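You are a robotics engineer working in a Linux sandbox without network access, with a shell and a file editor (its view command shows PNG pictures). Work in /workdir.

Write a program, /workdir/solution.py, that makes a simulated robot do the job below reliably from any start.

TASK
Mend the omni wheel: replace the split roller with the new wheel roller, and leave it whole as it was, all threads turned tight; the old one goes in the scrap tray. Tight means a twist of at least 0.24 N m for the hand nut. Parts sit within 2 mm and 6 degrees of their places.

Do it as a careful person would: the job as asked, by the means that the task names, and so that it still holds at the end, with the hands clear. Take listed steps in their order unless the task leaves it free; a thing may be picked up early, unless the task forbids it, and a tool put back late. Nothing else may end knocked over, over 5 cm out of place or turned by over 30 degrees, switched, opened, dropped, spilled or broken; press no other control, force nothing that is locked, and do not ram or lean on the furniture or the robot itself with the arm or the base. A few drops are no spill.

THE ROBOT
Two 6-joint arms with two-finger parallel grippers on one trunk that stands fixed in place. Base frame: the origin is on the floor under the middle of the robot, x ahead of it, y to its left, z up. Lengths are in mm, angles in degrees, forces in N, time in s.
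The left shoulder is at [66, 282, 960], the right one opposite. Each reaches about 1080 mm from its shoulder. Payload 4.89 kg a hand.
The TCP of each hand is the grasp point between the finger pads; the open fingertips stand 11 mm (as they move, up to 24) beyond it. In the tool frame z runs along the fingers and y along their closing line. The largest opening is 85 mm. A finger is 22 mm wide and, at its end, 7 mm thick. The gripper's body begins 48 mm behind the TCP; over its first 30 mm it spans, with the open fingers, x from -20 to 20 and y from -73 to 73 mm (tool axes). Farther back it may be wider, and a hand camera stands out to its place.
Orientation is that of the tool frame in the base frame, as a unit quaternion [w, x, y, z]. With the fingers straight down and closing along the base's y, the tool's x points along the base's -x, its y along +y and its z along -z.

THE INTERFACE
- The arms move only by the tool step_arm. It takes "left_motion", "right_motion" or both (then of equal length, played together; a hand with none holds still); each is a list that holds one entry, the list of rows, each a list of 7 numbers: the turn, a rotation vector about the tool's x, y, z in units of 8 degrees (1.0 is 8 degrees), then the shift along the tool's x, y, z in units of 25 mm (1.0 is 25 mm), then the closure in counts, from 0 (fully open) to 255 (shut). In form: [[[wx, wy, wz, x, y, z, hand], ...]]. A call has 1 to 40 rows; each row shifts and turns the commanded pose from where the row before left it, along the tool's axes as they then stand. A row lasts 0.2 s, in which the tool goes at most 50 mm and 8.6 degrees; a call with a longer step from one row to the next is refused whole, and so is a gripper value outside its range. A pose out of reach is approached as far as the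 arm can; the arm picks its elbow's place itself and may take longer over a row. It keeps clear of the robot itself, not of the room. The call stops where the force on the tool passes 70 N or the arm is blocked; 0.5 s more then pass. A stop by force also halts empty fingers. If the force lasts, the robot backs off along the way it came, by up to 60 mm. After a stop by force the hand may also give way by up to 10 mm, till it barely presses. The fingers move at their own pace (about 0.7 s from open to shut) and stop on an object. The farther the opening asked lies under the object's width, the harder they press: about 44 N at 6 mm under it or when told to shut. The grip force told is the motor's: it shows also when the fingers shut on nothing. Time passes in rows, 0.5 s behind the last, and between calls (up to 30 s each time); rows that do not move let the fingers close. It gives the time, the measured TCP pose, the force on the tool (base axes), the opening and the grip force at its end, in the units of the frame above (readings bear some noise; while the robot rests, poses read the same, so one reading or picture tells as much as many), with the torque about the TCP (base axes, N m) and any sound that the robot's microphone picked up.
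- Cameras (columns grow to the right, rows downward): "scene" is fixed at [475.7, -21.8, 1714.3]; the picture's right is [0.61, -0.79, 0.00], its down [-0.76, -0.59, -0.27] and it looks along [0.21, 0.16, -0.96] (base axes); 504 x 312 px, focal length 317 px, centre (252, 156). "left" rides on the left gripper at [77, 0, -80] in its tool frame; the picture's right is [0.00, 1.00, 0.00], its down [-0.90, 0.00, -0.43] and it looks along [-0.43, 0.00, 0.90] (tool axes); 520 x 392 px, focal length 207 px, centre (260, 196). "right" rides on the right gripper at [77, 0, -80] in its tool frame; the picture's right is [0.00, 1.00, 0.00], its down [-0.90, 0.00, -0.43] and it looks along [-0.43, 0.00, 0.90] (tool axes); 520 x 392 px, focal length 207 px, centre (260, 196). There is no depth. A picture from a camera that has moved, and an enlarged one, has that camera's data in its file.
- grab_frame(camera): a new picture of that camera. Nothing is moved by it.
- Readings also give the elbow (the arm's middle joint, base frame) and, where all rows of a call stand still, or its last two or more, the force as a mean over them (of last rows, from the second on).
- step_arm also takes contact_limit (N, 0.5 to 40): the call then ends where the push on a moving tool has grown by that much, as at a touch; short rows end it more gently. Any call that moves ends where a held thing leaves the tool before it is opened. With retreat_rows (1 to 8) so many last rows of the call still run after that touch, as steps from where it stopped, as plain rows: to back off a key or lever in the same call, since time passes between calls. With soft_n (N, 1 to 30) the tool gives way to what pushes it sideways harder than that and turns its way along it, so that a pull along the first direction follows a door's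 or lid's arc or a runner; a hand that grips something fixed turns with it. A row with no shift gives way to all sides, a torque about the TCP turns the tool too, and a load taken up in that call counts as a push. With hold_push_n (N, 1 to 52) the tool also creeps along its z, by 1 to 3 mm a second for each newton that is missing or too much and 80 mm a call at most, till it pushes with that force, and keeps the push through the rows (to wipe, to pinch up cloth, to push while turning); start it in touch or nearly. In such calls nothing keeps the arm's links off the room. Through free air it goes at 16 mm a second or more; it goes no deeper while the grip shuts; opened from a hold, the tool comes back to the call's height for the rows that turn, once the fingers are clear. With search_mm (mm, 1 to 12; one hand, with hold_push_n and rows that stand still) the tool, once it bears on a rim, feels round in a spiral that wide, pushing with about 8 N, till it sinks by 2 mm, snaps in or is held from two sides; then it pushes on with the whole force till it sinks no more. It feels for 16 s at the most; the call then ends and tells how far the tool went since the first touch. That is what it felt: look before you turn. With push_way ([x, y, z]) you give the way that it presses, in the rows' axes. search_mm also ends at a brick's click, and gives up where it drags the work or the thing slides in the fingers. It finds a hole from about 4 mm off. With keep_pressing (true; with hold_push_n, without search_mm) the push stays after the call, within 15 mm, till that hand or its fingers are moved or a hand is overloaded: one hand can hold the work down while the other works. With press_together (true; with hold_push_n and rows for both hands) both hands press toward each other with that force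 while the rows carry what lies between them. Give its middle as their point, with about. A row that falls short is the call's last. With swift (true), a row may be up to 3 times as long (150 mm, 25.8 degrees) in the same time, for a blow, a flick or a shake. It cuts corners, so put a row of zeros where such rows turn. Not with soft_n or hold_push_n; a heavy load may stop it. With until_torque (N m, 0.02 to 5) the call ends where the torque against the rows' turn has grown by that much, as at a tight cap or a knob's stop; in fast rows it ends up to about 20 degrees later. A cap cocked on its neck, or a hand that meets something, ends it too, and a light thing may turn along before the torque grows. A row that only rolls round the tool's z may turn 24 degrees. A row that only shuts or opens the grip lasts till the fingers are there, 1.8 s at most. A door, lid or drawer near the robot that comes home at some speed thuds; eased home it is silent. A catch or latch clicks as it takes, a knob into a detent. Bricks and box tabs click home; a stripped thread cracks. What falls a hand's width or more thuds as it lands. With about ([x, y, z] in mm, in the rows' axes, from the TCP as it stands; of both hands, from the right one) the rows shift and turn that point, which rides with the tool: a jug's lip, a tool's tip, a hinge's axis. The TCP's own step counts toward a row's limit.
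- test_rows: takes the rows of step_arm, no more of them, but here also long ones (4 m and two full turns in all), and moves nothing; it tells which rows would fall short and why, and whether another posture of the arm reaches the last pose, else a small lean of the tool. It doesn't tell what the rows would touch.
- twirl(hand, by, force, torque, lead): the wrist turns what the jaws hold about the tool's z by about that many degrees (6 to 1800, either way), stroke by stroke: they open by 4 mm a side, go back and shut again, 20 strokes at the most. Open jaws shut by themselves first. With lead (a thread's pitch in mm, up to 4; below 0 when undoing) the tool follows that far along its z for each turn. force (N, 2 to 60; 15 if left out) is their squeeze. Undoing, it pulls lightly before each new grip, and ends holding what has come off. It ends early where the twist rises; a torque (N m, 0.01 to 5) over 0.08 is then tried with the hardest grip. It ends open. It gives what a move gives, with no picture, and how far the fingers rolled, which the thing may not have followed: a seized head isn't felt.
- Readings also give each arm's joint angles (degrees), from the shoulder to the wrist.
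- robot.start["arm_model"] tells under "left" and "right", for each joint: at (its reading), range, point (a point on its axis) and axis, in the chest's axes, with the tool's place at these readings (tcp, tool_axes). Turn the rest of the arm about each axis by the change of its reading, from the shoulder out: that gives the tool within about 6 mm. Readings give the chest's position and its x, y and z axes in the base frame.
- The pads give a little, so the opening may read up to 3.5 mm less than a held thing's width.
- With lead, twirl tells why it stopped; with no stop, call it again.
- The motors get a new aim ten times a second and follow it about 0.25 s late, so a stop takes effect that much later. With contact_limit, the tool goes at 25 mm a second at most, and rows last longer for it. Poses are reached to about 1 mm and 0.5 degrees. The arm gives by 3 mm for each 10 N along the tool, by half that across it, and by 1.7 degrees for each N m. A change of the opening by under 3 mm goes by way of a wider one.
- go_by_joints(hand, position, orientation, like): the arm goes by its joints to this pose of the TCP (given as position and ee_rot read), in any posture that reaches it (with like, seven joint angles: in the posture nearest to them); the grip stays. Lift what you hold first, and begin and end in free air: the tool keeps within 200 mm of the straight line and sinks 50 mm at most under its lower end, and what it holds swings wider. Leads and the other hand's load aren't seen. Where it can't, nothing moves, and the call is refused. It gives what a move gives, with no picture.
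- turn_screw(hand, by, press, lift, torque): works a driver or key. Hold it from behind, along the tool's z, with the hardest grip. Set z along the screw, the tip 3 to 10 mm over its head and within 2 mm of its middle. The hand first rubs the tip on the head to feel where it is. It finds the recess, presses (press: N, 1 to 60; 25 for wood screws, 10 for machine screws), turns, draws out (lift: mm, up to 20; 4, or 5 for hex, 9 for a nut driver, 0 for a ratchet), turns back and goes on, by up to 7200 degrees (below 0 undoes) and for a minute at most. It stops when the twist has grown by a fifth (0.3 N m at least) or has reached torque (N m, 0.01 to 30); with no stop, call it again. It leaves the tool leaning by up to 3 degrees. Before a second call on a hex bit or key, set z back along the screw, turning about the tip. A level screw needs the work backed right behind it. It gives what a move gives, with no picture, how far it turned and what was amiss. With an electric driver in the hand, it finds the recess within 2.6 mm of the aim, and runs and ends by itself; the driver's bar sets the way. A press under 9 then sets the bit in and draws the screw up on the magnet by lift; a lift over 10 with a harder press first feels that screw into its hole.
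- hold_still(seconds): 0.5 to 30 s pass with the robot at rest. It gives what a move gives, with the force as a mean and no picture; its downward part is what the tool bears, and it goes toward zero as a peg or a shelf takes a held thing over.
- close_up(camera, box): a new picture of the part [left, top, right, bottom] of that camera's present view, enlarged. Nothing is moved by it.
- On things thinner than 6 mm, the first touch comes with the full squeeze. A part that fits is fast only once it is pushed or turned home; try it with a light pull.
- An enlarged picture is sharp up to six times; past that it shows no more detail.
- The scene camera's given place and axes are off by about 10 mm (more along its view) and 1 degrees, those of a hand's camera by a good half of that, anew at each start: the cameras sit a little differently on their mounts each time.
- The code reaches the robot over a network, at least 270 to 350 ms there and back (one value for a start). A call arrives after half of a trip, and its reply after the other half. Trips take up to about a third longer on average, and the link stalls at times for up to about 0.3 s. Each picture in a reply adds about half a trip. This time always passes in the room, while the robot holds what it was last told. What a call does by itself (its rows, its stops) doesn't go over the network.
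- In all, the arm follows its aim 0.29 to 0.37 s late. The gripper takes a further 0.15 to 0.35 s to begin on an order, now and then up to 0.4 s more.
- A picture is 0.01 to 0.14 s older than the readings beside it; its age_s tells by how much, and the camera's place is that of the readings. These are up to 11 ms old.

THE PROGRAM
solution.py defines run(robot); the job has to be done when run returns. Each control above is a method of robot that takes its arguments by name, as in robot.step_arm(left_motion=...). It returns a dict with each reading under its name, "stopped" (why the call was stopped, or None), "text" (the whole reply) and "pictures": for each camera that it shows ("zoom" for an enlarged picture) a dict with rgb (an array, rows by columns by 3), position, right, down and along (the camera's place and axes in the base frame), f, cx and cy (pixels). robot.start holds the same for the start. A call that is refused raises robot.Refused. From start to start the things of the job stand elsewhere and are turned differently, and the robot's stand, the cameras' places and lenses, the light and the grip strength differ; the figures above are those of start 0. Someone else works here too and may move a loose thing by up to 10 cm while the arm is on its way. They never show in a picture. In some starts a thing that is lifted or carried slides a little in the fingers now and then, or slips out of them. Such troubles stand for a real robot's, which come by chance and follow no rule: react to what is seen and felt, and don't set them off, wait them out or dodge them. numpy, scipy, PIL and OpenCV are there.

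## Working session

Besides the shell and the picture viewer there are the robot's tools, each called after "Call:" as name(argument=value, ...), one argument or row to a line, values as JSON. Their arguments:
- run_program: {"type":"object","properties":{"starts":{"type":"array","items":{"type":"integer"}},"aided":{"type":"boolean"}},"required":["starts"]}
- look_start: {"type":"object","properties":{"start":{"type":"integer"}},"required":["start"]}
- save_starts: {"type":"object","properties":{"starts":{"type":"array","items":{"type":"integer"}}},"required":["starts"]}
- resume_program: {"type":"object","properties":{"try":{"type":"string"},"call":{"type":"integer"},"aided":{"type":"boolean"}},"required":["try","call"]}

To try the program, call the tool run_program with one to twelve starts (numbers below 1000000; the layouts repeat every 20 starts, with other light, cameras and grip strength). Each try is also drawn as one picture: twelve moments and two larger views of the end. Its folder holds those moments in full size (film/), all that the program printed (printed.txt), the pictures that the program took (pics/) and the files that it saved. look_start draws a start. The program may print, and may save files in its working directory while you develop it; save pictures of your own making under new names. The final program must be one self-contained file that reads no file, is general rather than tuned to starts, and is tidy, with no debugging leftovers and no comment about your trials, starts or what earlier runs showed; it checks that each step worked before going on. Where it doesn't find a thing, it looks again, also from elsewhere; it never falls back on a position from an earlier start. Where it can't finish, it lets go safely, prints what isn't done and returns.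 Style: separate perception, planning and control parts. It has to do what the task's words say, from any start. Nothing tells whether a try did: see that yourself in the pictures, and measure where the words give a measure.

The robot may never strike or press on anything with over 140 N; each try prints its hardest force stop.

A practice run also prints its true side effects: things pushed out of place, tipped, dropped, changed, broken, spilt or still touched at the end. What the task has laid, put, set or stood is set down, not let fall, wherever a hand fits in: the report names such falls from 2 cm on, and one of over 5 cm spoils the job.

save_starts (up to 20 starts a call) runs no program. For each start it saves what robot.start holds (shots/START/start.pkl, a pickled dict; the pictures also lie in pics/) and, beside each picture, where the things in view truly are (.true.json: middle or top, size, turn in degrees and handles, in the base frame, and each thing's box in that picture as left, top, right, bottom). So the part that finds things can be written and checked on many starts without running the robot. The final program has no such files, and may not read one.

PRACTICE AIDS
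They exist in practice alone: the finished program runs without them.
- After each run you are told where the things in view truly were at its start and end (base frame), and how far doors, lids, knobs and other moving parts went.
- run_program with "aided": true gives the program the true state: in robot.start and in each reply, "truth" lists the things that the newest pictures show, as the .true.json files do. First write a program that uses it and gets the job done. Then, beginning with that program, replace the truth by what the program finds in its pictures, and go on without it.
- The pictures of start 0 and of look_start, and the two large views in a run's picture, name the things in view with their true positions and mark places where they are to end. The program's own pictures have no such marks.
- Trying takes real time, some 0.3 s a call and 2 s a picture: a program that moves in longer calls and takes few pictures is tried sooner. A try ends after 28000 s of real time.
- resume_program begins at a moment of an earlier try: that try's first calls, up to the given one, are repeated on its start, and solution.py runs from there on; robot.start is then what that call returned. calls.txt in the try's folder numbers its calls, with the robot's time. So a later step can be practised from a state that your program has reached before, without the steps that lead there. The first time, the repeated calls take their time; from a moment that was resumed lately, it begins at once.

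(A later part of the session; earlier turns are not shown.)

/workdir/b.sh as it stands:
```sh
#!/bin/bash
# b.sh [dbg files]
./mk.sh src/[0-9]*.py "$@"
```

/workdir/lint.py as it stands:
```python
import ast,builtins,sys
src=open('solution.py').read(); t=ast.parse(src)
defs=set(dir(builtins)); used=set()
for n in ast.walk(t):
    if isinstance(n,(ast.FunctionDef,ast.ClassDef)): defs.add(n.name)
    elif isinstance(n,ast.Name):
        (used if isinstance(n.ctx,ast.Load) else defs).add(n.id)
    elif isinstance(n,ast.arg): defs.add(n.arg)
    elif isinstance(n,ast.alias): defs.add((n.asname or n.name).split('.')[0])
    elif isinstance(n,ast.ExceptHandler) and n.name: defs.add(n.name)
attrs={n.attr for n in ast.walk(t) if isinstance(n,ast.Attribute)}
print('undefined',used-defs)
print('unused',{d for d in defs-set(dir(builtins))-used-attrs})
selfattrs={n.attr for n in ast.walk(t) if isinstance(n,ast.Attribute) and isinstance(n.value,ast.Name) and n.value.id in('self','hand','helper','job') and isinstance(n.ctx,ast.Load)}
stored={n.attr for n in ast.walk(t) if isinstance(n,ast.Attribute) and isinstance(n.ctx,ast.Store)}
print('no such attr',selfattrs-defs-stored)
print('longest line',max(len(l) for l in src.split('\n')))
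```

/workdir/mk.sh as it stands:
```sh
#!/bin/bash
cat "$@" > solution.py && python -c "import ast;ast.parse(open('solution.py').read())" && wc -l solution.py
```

```bash
cd /workdir
cut -c1-230 runs/018_start1/log.txt | sed -n 1,215p
```

```text
   0    0.0 > survey 
   0    0.0   > find_wheel 
   1    1.5     . l3 g0  p=[ 576.5  271.3 1094.1] y0.0 F=[-0.8  0.3 -0.2] Tz=0.04 w=85.2
   2    3.0     . r3 g0  p=[ 657.7 -351.7 1105.9] y0.0 F=[-0.2  0.5 -0.2] Tz=-0.03 w=85.3
   2    3.0     < spot_wheel view 740.00 => (1.00, [678.  -8. 767.]) [0.1s]
   3    5.7     . r8 g0  p=[ 417.  -399.9 1090.8] y0.0 F=[-0.3 -0.5  0.4] Tz=0.03 w=85.3
   4   10.3     . l18 g0  p=[ 708.   -54.  1099.2] y-234.4 F=[-0.3  0.5  0. ] Tz=-0.01 w=85.2
   5   10.3     @ view 1 
   6   10.3     @ view 2 [678.  -8. 767.] 135 TRUE wheel cover [686.0, 14.0, 776.0] y-135.0 t0
   6   10.3     < measure_wheel view2 [678.  -8. 767.] (-40, -20, 0, 20, 40) => (<[691.15  11.27 766.16] y0.5 t0.0>, 0.98) [0.7s]
   6   10.3   < find_wheel  => <[691.15  11.27 766.16] y0.5 t0.0> 
   7   14.5   . l7 g0  p=[664.2 -35.2 919.6] y-232.8 F=[ 2.3 -0.5  0.3] Tz=0.0 w=85.2
   8   14.5   @ view 3 [691.15  11.27 766.16] 100 TRUE wheel cover [686.0, 14.0, 776.0] y-135.0 t0
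   8   14.5   < measure_wheel view3 [691.15  11.27 766.16] (-12, 0, 12) => (<[689.7   12.63 766.84] y0.6 t0.0>, 0.91) [0.3s]
   9   17.2   . l4 g0  p=[691.6  10.7 873. ] y-232.9 F=[ 0.6 -0.5  0.2] Tz=0.01 w=85.2
  10   17.2   @ view 4 [691.15  11.27 766.16] 100 TRUE wheel cover [686.0, 14.0, 776.0] y-135.0 t0
  10   17.2   < measure_wheel view4 [691.15  11.27 766.16] (-12, 0, 12) => (<[689.14  12.4  766.83] y0.5 t0.0>, 0.90) [0.4s]
  11   21.8   . l13 g0  p=[692.2  12.2 872.1] y37.4 F=[0.1 0.1 0. ] Tz=-0.03 w=85.2
  12   21.8   @ view 5 [691.15  11.27 766.16] 100 TRUE wheel cover [686.0, 14.0, 776.0] y-135.0 t0
  12   21.8   < measure_wheel view5 [691.15  11.27 766.16] (-12, 0, 12) => (<[684.88  10.78 767.14] y0.5 t0.0>, 0.94) [0.4s]
  13   25.8   . l10 g0  p=[703.1 -28.3 879. ] y-22.7 F=[ 0.5 -0.2  0.9] Tz=0.01 w=85.2
  14   25.8   @ view 6 [691.15  11.27 766.16] 100 TRUE wheel cover [686.0, 14.0, 776.0] y-135.0 t0
  14   25.8   < measure_wheel view6 [691.15  11.27 766.16] (-12, 0, 12) => (<[682.56  13.49 768.02] y0.5 t0.0>, 0.96) [0.4s]
  15   29.0   . l7 g0  p=[691.4  12.2 874.9] y-52.6 F=[-0.1 -0.3  0.4] Tz=0.0 w=85.2
  16   29.0   @ view 7 [691.15  11.27 766.16] 100 TRUE wheel cover [686.0, 14.0, 776.0] y-135.0 t0
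  16   29.0   < measure_wheel view7 [691.15  11.27 766.16] (-12, 0, 12) => (<[682.94  15.29 767.16] y0.5 t0.0>, 0.93) [0.4s]
  17   33.5   . l13 g0  p=[691.9  12.1 873.2] y-142.8 F=[-0.6  0.1  0.6] Tz=0.02 w=85.2
  18   33.5   @ view 8 [691.15  11.27 766.16] 100 TRUE wheel cover [686.0, 14.0, 776.0] y-135.0 t0
  18   33.5   < measure_wheel view8 [691.15  11.27 766.16] (-12, 0, 12) => (<[687.17  17.23 767.16] y0.5 t0.0>, 0.94) [0.4s]
  19   36.2   . l4 g0  p=[695.2  78.1 912.9] y-142.7 F=[0.2 1.2 0.5] Tz=0.0 w=85.2
  20   36.2   @ view 9 [691.15  11.27 766.16] 100 TRUE wheel cover [686.0, 14.0, 776.0] y-135.0 t0
  20   36.2   < measure_wheel view9 [691.15  11.27 766.16] (-12, 0, 12) => (<[687.46  17.75 765.82] y0.4 t0.0>, 0.91) [0.4s]
  20   36.2   < calibrate (view3, view4, view5, view6, view7, view8, view9) (<[689.7   12.63 766.84] y0.6 t0.0>, <[689.14  12.4  766.83] y0.5 t0.0>, <[684.88  10.78 767.14] y0.5 t0.0>, <[682.56  13.49 768.02] y0.5 t0.0>, <[682.94 
  20   36.2   < green_shares (view3, view4, view5, view6, view7, view8, view9) <[685.95  14.08 766.75] y0.1 t0.0> => [1.  1.  1.  1.  0.  0.9 1.  1. ] [0.0s]
  20   36.2   > search new roller [685.95  14.08 766.75]
  20   36.2     > overlook [685.95  14.08 766.75]
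  21   40.6       . l11 g0  p=[ 714.7   74.6 1100.3] y-113.0 F=[-0.8 -0.3  0.4] Tz=0.02 w=85.2
  22   40.6       @ view 10 
  23   47.6       . l28 g0  p=[ 659.4  -47.  1099.7] y67.6 F=[ 0.4  0.3 -1.2] Tz=-0.01 w=85.2
  24   47.6       @ view 11 
  24   47.6     < overlook  => (view10, view11) 
  24   47.6     > pick_out (view10, view11) new roller [685.95  14.08 766.75]
  24   47.6       < match_part (view10, view11) new roller [685.95  14.08 756.75] 330 2.50 (([685.95  14.08 766.75], 78.65)) bench => (0.79, <[827.16   2.78 756.75] y48.0 t0.0>) [0.3s]
  24   47.6     < pick_out  => <[827.16   2.78 756.75] y48.0 t0.0> 
  24   47.6   < search  => <[827.16   2.78 756.75] y48.0 t0.0> 
  24   47.6   > search scrap tray [685.95  14.08 766.75]
  24   47.6     > overlook [685.95  14.08 766.75]
  25   50.8       . l7 g0  p=[ 661.   -45.4 1099.7] y67.6 F=[ 0.1  0.5 -0.3] Tz=0.03 w=85.2
  26   50.8       @ view 12 
  27   58.0       . l28 g0  p=[ 711.7   73.1 1099.7] y-113.0 F=[ 0.6  0.  -0.1] Tz=-0.02 w=85.2
  28   58.0       @ view 13 
  28   58.0     < overlook  => (view12, view13) 
  28   58.0     > pick_out (view12, view13) scrap tray [685.95  14.08 766.75]
  28   58.0       < match_part (view12, view13) scrap tray [685.95  14.08 739.75] 330 2.50 (([685.95  14.08 766.75], 78.65), ([685.95  14.08 816.25], 11.00)) bench => (0.80, <[ 597.89 -121.49  739.75] y12.0 t0.0>) [0.5s]
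  28   58.0     < pick_out  => <[ 597.89 -121.49  739.75] y12.0 t0.0> 
  28   58.0   < search  => <[ 597.89 -121.49  739.75] y12.0 t0.0> 
  28   58.0 > lay_aside hub cap
  28   58.0   > free_spot hub cap
  28   58.0     > overlook [685.95  14.08 766.75]
  29   61.4       . l7 g0  p=[ 709.3   72.7 1100.5] y-112.6 F=[-0.1  0.1 -0.2] Tz=-0.03 w=85.2
  30   61.4       @ view 14 
  31   68.6       . l28 g0  p=[ 661.1  -44.2 1101.2] y67.4 F=[-0.1 -0.3  0.2] Tz=0.03 w=85.2
  32   68.6       @ view 15 
  32   68.6     < overlook  => (view14, view15) 
  32   68.6     > pick_out (view14, view15) new roller [685.95  14.08 766.75]
  32   68.6       < match_part (view14, view15) new roller [685.95  14.08 756.75] 330 2.50 (([685.95  14.08 766.75], 78.65)) bench => (0.78, <[827.16   5.28 756.75] y48.0 t0.0>) [0.3s]
  32   68.6     < pick_out  => <[827.16   5.28 756.75] y48.0 t0.0> 
  32   68.6     > pick_out (view14, view15) scrap tray [685.95  14.08 766.75]
  32   68.6       < match_part (view14, view15) scrap tray [685.95  14.08 739.75] 330 2.50 (([685.95  14.08 766.75], 78.65), ([685.95  14.08 816.25], 11.00)) bench => (0.80, <[ 597.89 -121.49  739.75] y12.0 t0.0>) [0.6s]
  32   68.6     < pick_out  => <[ 597.89 -121.49  739.75] y12.0 t0.0> 
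  32   68.6     < choose_spots (view14, view15) [685.95  14.08 739.75] (([685.95  14.08 766.75], 70.65), ([685.95  14.08 816.25], 11.00), ([685.95  14.08 800.75], 17.85), ([685.95  14.08 784.75], 28.00), ([685.95  14.08 766.75], 7
  32   68.6   < free_spot  => [821.95  94.08 739.75] 
  32   68.6   > shift hub cap set_down
  32   68.6     > take hub cap
  32   68.6       > pull_cap 
  32   68.6         > look_at_wheel 
  33   75.2           . l18 g148  p=[682.5  15.1 881.2] y-22.8 F=[-0.2  0.8  0.3] Tz=0.01 w=36.3
  34   75.2           @ view 16 [685.95  14.08 771.75] 88 TRUE wheel cover [686.0, 14.0, 776.0] y-135.0 t0
  34   75.2           > measure_hub view16
  34   75.2           < measure_hub  => True 
  34   75.2         < look_at_wheel  => view16 
  34   75.2         > hold_wheel_down 
  35   80.8           . l20 g148  p=[689.   11.8 995.4] y-134.7 F=[-0.4  0.1 -0.5] Tz=-0.02 w=36.3
  36   85.6           . r19 g64  p=[678.5   3.7 810.1] y45.1 F=[ 0.5  0.7 -0.2] Tz=-0.03 w=64.4
  37   87.0           . r2 g64 {'hold_push_n': 1} p=[677.4   5.2 802.4] y45.0 F=[0.2 0.  0.1] Tz=0.03 w=64.4
  38   88.3           . r1 g64 {'hold_push_n': 1} p=[677.1   4.  802.3] y45.0 F=[ 0.6 -0.3 -0.3] Tz=0.0 w=64.4
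  39   89.5           . r1 g64 {'hold_push_n': 1} p=[676.3   5.3 801.5] y45.0 F=[ 0.2  0.  -0.2] Tz=0.01 w=64.4
  40   92.6           . r10 g64 {'hold_push_n': 4, 'push_way': [0.7, -0.0, 0.7]} p=[676.4   5.3 793.9] y45.1 F=[ 0.2 -0.4  3.5] Tz=0.0 w=64.4
  41   94.8           . r6 g64 {'hold_push_n': 18, 'push_way': [0.7, 0.0, 0.7], 'keep_pressing': True} p=[676.3   5.5 793.5] y45.0 F=[-2.  -0.8 17.8] Tz=-0.04 w=65.1
  41   94.8         < hold_wheel_down  => -135.00 
  41   94.8         > grasp hub cap <[686.06  14.08 842.75] y45.0 t0.0>
  42   97.6           . l9 g148  p=[683.9  14.  883. ] y-135.2 F=[0.  0.2 0. ] Tz=-0.02 w=36.3
  43  100.2           . l8 g148 {'contact_limit': 5} p=[687.9  17.1 847.4] y-135.2 F=[ 0.8  0.5 -0.4] Tz=-0.01 w=36.3
  44  101.7           . l2 g148 {'hold_push_n': 1} p=[685.3  14.9 842.2] y-134.7 F=[0.4 0.2 0.5] Tz=-0.02 w=36.3
  45  102.9           . l1 g148 {'hold_push_n': 1} p=[686.5  13.1 842.5] y-135.2 F=[-0.2 -0.5  0.5] Tz=0.02 w=36.3
  46  104.2           . l1 g148 {'hold_push_n': 1} p=[685.7  14.4 842. ] y-134.7 F=[0.2 0.8 0.3] Tz=-0.01 w=36.3
  47  105.7           . l1 g255  p=[686.8  14.5 842.1] y-134.7 F=[ 2.  -1.2  0.2] Tz=-0.03 w=22.1
  48  108.2         . l7 g255 {'hold_push_n': 14, 'push_way': [0.0, -0.0, -1.0]} p=[686.7  14.3 879.3] y-134.7 F=[ 0.5 -0.6  0.1] Tz=0.01 w=22.1 heard: pop
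  48  108.2         > let_wheel_go 
  49  109.8           . l3 g255  p=[686.3  14.7 891.9] y-134.7 F=[-0.4  0.7 -0.4] Tz=0.02 w=22.1
  50  111.5           . r3 g64  p=[677.4   4.8 799.2] y44.8 F=[-0.8  0.3  0.1] Tz=-0.03 w=64.1 STOP stopped in row 3 (right hand): the held thing left the tool; the commanded pose is now the measured one
  51  113.0           . r2 g64  p=[676.    4.1 810.7] y44.8 F=[ 0.4 -0.6 -0.1] Tz=-0.01 w=64.1
  52  118.2           . r21 g64  p=[ 424.5 -400.2 1093.3] y0.3 F=[ 0.4 -0.1 -0.3] Tz=-0.04 w=64.1
  52  118.2     > set_down [821.95  94.08 739.75] hub cap
  52  118.2       > bring hub cap <[821.95  94.08 739.75] y-59.1 t0.0> 22
  53  123.8         . l23 g255  p=[821.1  91.8 786.1] y-14.1 F=[-0.8  0.   0. ] Tz=-0.01 w=22.1
  54  123.8         @ view 17 [821.73  91.28 767.25] 25.00 TRUE hub cap [822.0, 92.0, 768.0] y-14.0 t0
  54  123.8         < measure_held view17 hub cap <[821.73  91.28 760.25] y-59.3 t0.3> => <[821.52  91.45 760.25] y-54.0 t0.3> [0.2s]
  54  123.8       < bring  => <[821.45  94.37 765.6 ] y160.8 t0.3> 
  54  123.8       > lower <[821.45  94.37 765.6 ] y160.8 t0.3> 4
  55  129.1         . l18 g255 {'hold_push_n': 4, 'push_way': [-0.0, 0.0, 1.0]} p=[821.6  94.4 765.4] y-19.2 F=[-0.6 -0.1  4. ] Tz=0.01 w=22.1
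  55  129.1       < lower  => -0.20 
  55  129.1       > let_go hub cap
  56  130.9         . l4 g255 {'hold_push_n': 1, 'push_way': [-0.0, -0.0, 1.0]} p=[820.9  95.  765.5] y-19.2 F=[-0.2  0.1  0.1] Tz=0.0 w=22.1
  57  132.5         . l1 g148  p=[820.7  94.8 764.7] y-19.2 F=[ 0.9 -0.2  0.1] Tz=-0.02 w=36.0
  57  132.5       > locate hub cap
  58  134.9         . l7 g148  p=[824.2  94.5 809. ] y-13.9 F=[-0.2 -0.8  0.2] Tz=-0.01 w=36.0
  59  134.9         @ view 18 [822.08  94.2  739.75] 39.00 TRUE hub cap [822.0, 95.0, 747.0] y-19.0 t0
  59  134.9           < match_part (view18) hub cap [822.08  94.2  739.75] 22 1.00 => (0.97, <[822.08  94.2  739.75] y0.0 t0.0>) [0.0s]
  59  134.9         < measure_part view18 hub cap <[822.08  94.2  739.75] y-59.1 t0.0> 22 => <[821.51  94.29 739.75] y-59.1 t0.0> [0.1s]
  59  134.9 > lay_aside hand nut
  59  134.9   > free_spot hand nut
  59  134.9     > overlook [686.06  14.08 766.75]
  60  139.9       . l17 g148  p=[ 661.1  -43.6 1099.4] y67.5 F=[-0.4 -0.1 -0.2] Tz=0.02 w=36.0
  61  139.9       @ view 19 
  62  147.0       . l28 g148  p=[ 707.7   72.3 1101.8] y-112.7 F=[-0.6 -0.4 -1.2] Tz=0.0 w=36.0
  63  147.0       @ view 20 
  63  147.0     < overlook  => (view19, view20) 
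  63  147.0     > pick_out (view19, view20) new roller [686.06  14.08 766.75]
  63  147.0       < match_part (view19, view20) new roller [686.06  14.08 756.75] 330 2.50 (([686.06  14.08 766.75], 78.65)) bench => (0.79, <[827.27   2.79 756.75] y48.0 t0.0>) [0.3s]
  63  147.0     < pick_out  => <[827.27   2.79 756.75] y48.0 t0.0> 
  63  147.0     > pick_out (view19, view20) scrap tray [686.06  14.08 766.75]
  63  147.0       < match_part (view19, view20) scrap tray [686.06  14.08 739.75] 330 2.50 (([686.06  14.08 766.75], 78.65), ([821.51  94.29 739.75], 11.00)) bench => (0.82, <[ 595.5  -121.48  739.75] y12.0 t0.0>) [0.5s]
  63  147.0     < pick_out  => <[ 595.5  -121.48  739.75] y12.0 t0.0> 
  63  147.0     < choose_spots (view19, view20) [686.06  14.08 739.75] (([686.06  14.08 766.75], 70.65), ([821.51  94.29 739.75], 11.00), ([685.95  14.08 800.75], 17.85), ([685.95  14.08 784.75], 28.00), ([685.95  14.08 766.75], 7
  63  147.0   < free_spot  => [490.06 -37.92 739.75] 
  63  147.0   > shift hand nut set_down
  63  147.0     > take hand nut
  63  147.0       > unscrew_nut 
  63  147.0         > look_at_wheel 
  64  153.4           . l18 g112  p=[685.9  14.2 877.6] y-23.0 F=[-0.6  0.4  0.2] Tz=0.01 w=47.9
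  65  153.4           @ view 21 [686.06  14.08 771.75] 88 TRUE wheel cover [686.0, 14.0, 776.0] y-135.0 t0
  65  153.4           > measure_hub view21
  65  153.4           < measure_hub  => True 
  65  153.4         < look_at_wheel  => view21 
  66  153.4         @ view 22 [685.95  14.08 800.75] 40 TRUE hand nut [686.0, 14.0, 808.0] y-135.0 t0
  66  153.4           < match_part (view22) hand nut [685.95  14.08 800.75] 6 1.00 => (0.75, <[686.1   14.23 800.75] y0.0 t0.0>) [0.0s]
  66  153.4         < measure_part view22 hand nut <[685.95  14.08 800.75] y-179.9 t0.0> 6 => <[686.11  14.03 800.75] y165.3 t0.0> [0.2s]
  67  157.2         . l7 g112  p=[685.4  15.3 869.1] y-29.4 F=[-0.1  0.1  0. ] Tz=-0.02 w=47.9
  68  160.1         . l9 g112 {'contact_limit': 5} p=[686.5  12.3 827.8] y-29.9 F=[0.3 1.  0.9] Tz=-0.05 w=47.9
  68  160.1         > regrip_nut -1
  69  162.5           . l7 g112  p=[686.9  12.5 828.6] y-179.3 F=[-0.6 -0.2 -0.9] Tz=0.02 w=47.9
  70  163.8           . l1 g112 {'hold_push_n': 1} p=[686.8  14.5 826.7] y-179.9 F=[ 0.1 -0.7  0.1] Tz=0.03 w=47.9
  71  165.0           . l1 g112 {'hold_push_n': 1} p=[686.4  13.3 827.1] y-179.4 F=[ 0.2  0.8 -0.2] Tz=0.04 w=47.9
  72  166.1           . l1 g112 {'hold_push_n': 1} p=[685.6  14.7 827. ] y-179.9 F=[-0.8 -0.7  0.1] Tz=-0.01 w=47.9
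  73  168.6           . l1 g255  p=[685.7  14.5 827.3] y-179.9 F=[-0.6 -1.4  0.2] Tz=0.02 w=34.6
  73  168.6         > turn_nut 300.00 22
  74  172.7           . l14 g255 {'hold_push_n': 2} p=[685.9  14.5 828.7] y-239.6 F=[-0.8 -0.4  3.3] Tz=-0.07 w=34.6
  74  172.7         < turn_nut  => 1.40 
  74  172.7         > regrip_nut -1
  75  174.5           . l4 g255 {'hold_push_n': 1, 'push_way': [-0.0, -0.0, 1.0]} p=[685.8  14.5 828.7] y-239.8 F=[-0.3  0.1  0.2] Tz=0.04 w=34.6
  76  176.1           . l1 g112  p=[685.9  14.5 828.7] y-239.8 F=[ 0.1 -0.2 -0.7] Tz=-0.01 w=48.0
  77  179.8           . l14 g112  p=[685.7  14.4 828.2] y-179.4 F=[ 0.7  1.1 -1. ] Tz=-0.01 w=48.0
  78  181.0           . l1 g112 {'hold_push_n': 1} p=[686.5  14.3 827.5] y-179.3 F=[0.4 0.2 0.1] Tz=-0.02 w=48.0
  79  182.2           . l1 g112 {'hold_push_n': 1} p=[686.2  13.4 828.6] y-179.8 F=[ 0.8 -0.6  1.1] Tz=0.01 w=48.0
  80  183.4           . l1 g112 {'hold_push_n': 1} p=[685.8  14.8 828.4] y-179.8 F=[ 0.8  0.8 -0.6] Tz=-0.03 w=48.0
  81  185.6           . l1 g255  p=[685.8  14.3 828.6] y-179.8 F=[ 0.7 -3.   0. ] Tz=-0.03 w=34.8
  81  185.6         > turn_nut 300.00 22
  82  189.7           . l14 g255 {'hold_push_n': 2} p=[685.8  14.3 829.9] y-239.8 F=[-2.1  0.7  3. ] Tz=-0.04 w=34.8
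  82  189.7         < turn_nut  => 1.30 
  82  189.7         > regrip_nut -1
  83  191.6           . l4 g255 {'hold_push_n': 1, 'push_way': [0.0, 0.0, 1.0]} p=[685.8  14.4 829.9] y-240.0 F=[0.8 0.4 0.3] Tz=0.03 w=34.8
  84  193.2           . l1 g112  p=[685.7  14.4 829.9] y-239.6 F=[-0.3  0.1  0.6] Tz=0.0 w=48.2
  85  197.0           . l14 g112  p=[686.6  15.  829.1] y-180.2 F=[-0.8  0.3  0.3] Tz=-0.02 w=48.2
  86  198.2           . l1 g112 {'hold_push_n': 1} p=[686.3  14.3 829.3] y-179.5 F=[ 0.3  0.1 -0.6] Tz=0.01 w=48.2
  87  200.0           . l1 g255  p=[686.3  14.3 829.4] y-179.5 F=[ 0.  -0.5 -0.1] Tz=0.01 w=34.8
  87  200.0         > turn_nut 300.00 22
  88  204.1           . l14 g255 {'hold_push_n': 2} p=[686.   13.7 830.6] y-239.3 F=[-0.6 -1.1  3. ] Tz=-0.02 w=34.8
  88  204.1         < turn_nut  => 1.20 
  88  204.1         > regrip_nut -1
  89  205.9           . l4 g255 {'hold_push_n': 1, 'push_way': [-0.0, 0.0, 1.0]} p=[686.   13.7 830.6] y-239.6 F=[0.  1.4 1.6] Tz=0.04 w=34.8
  90  207.5           . l1 g112  p=[686.   13.9 829.4] y-239.6 F=[-0.3  0.8 -0.2] Tz=0.02 w=47.9
  91  211.3           . l14 g112  p=[685.5  13.6 829.8] y-179.3 F=[1.  1.  0.4] Tz=0.0 w=47.9
  92  212.6           . l1 g112 {'hold_push_n': 1} p=[686.3  13.2 830.9] y-179.1 F=[ 0.1  0.5 -0.4] Tz=0.01 w=47.9
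  93  213.8           . l1 g112 {'hold_push_n': 1} p=[685.3  14.5 830.8] y-179.7 F=[ 1.5 -0.2  0.4] Tz=-0.01 w=47.9
  94  215.0           . l1 g112 {'hold_push_n': 1} p=[687.   14.  830.1] y-179.1 F=[ 0.4 -0.9  0.2] Tz=0.0 w=47.9
  95  217.3           . l1 g255  p=[687.   14.  830.2] y-179.1 F=[0.2 0.5 0.7] Tz=0.0 w=34.9
  95  217.3         > turn_nut 300.00 22
  96  221.4           . l14 g255 {'hold_push_n': 2} p=[686.7  13.6 831.8] y-239.2 F=[-0.8 -2.3  2. ] Tz=-0.03 w=34.9
  96  221.4         < turn_nut  => 1.60 
  96  221.4         > regrip_nut -1
  97  223.2           . l4 g255 {'hold_push_n': 1, 'push_way': [-0.0, -0.0, 1.0]} p=[686.7  13.6 831.8] y-239.3 F=[0.1 0.  0.1] Tz=0.01 w=34.9
  98  224.7           . l1 g112  p=[686.5  13.5 830.8] y-239.3 F=[-0.3 -0.1  0.2] Tz=0.0 w=47.8
  99  228.5           . l14 g112  p=[687.4  14.4 831.8] y-179.2 F=[ 0.3 -0.4 -0.5] Tz=0.0 w=47.8
 100  229.7           . l1 g112 {'hold_push_n': 1} p=[686.   13.7 831.7] y-179.1 F=[-0.3  0.   0. ] Tz=0.0 w=47.8
 101  231.1           . l1 g112 {'hold_push_n': 1} p=[686.   14.8 832.7] y-179.5 F=[-0.3  0.   0.5] Tz=0.0 w=47.8
 102  232.2           . l1 g112 {'hold_push_n': 1} p=[685.9  13.4 832.9] y-179.0 F=[-0.1 -0.2  0.7] Tz=-0.02 w=47.8
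 103  234.4           . l1 g255  p=[686.1  14.  832.3] y-179.0 F=[-0.5  2.6 -0.1] Tz=0.0 w=34.9
 103  234.4         > turn_nut 300.00 22
 104  238.5           . l14 g255 {'hold_push_n': 2} p=[685.9  14.  833.6] y-239.1 F=[0.2 0.2 2.3] Tz=-0.05 w=34.9
 104  238.5         < turn_nut  => 1.30 
 104  238.5         > regrip_nut -1
 105  240.3           . l4 g255 {'hold_push_n': 1, 'push_way': [-0.0, 0.0, 1.0]} p=[685.9  14.  833.6] y-239.0 F=[0.1 0.4 0.3] Tz=0.03 w=34.9
 106  241.9           . l1 g112  p=[685.9  14.  833.6] y-239.0 F=[ 0.1 -0.1  0.8] Tz=-0.01 w=47.8
 107  245.7           . l14 g112  p=[686.8  13.2 834.2] y-179.1 F=[ 0.6  0.1 -0.3] Tz=0.0 w=47.8
 108  246.9           . l1 g112 {'hold_push_n': 1} p=[686.3  14.5 833.3] y-179.1 F=[0.2 0.9 0.9] Tz=0.03 w=47.8
 109  249.1           . l1 g255  p=[686.2  14.2 833.3] y-179.1 F=[ 0.3 -0.6 -0.2] Tz=-0.04 w=34.5
 109  249.1         > turn_nut 300.00 22
 110  253.2           . l14 g255 {'hold_push_n': 2} p=[686.3  14.  835. ] y-239.1 F=[ 0.2 -0.3  2.6] Tz=-0.03 w=34.5
 110  253.2         < turn_nut  => 1.70 
 110  253.2         > regrip_nut -1
 111  255.0           . l4 g255 {'hold_push_n': 1, 'push_way': [-0.0, 0.0, 1.0]} p=[686.3  14.  835. ] y-239.2 F=[ 0.  -1.   2.7] Tz=0.04 w=34.5
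 112  256.6           . l1 g112  p=[686.2  14.  833.9] y-239.3 F=[ 0.2 -0.1 -0.3] Tz=-0.03 w=47.9
 113  260.5           . l14 g112  p=[686.5  14.9 833.8] y-178.7 F=[ 0.4 -0.7 -0.7] Tz=0.0 w=47.9
 114  261.7           . l1 g112 {'hold_push_n': 1} p=[686.   13.7 835.9] y-179.4 F=[-0.5  0.2 -0.3] Tz=-0.02 w=47.9
```

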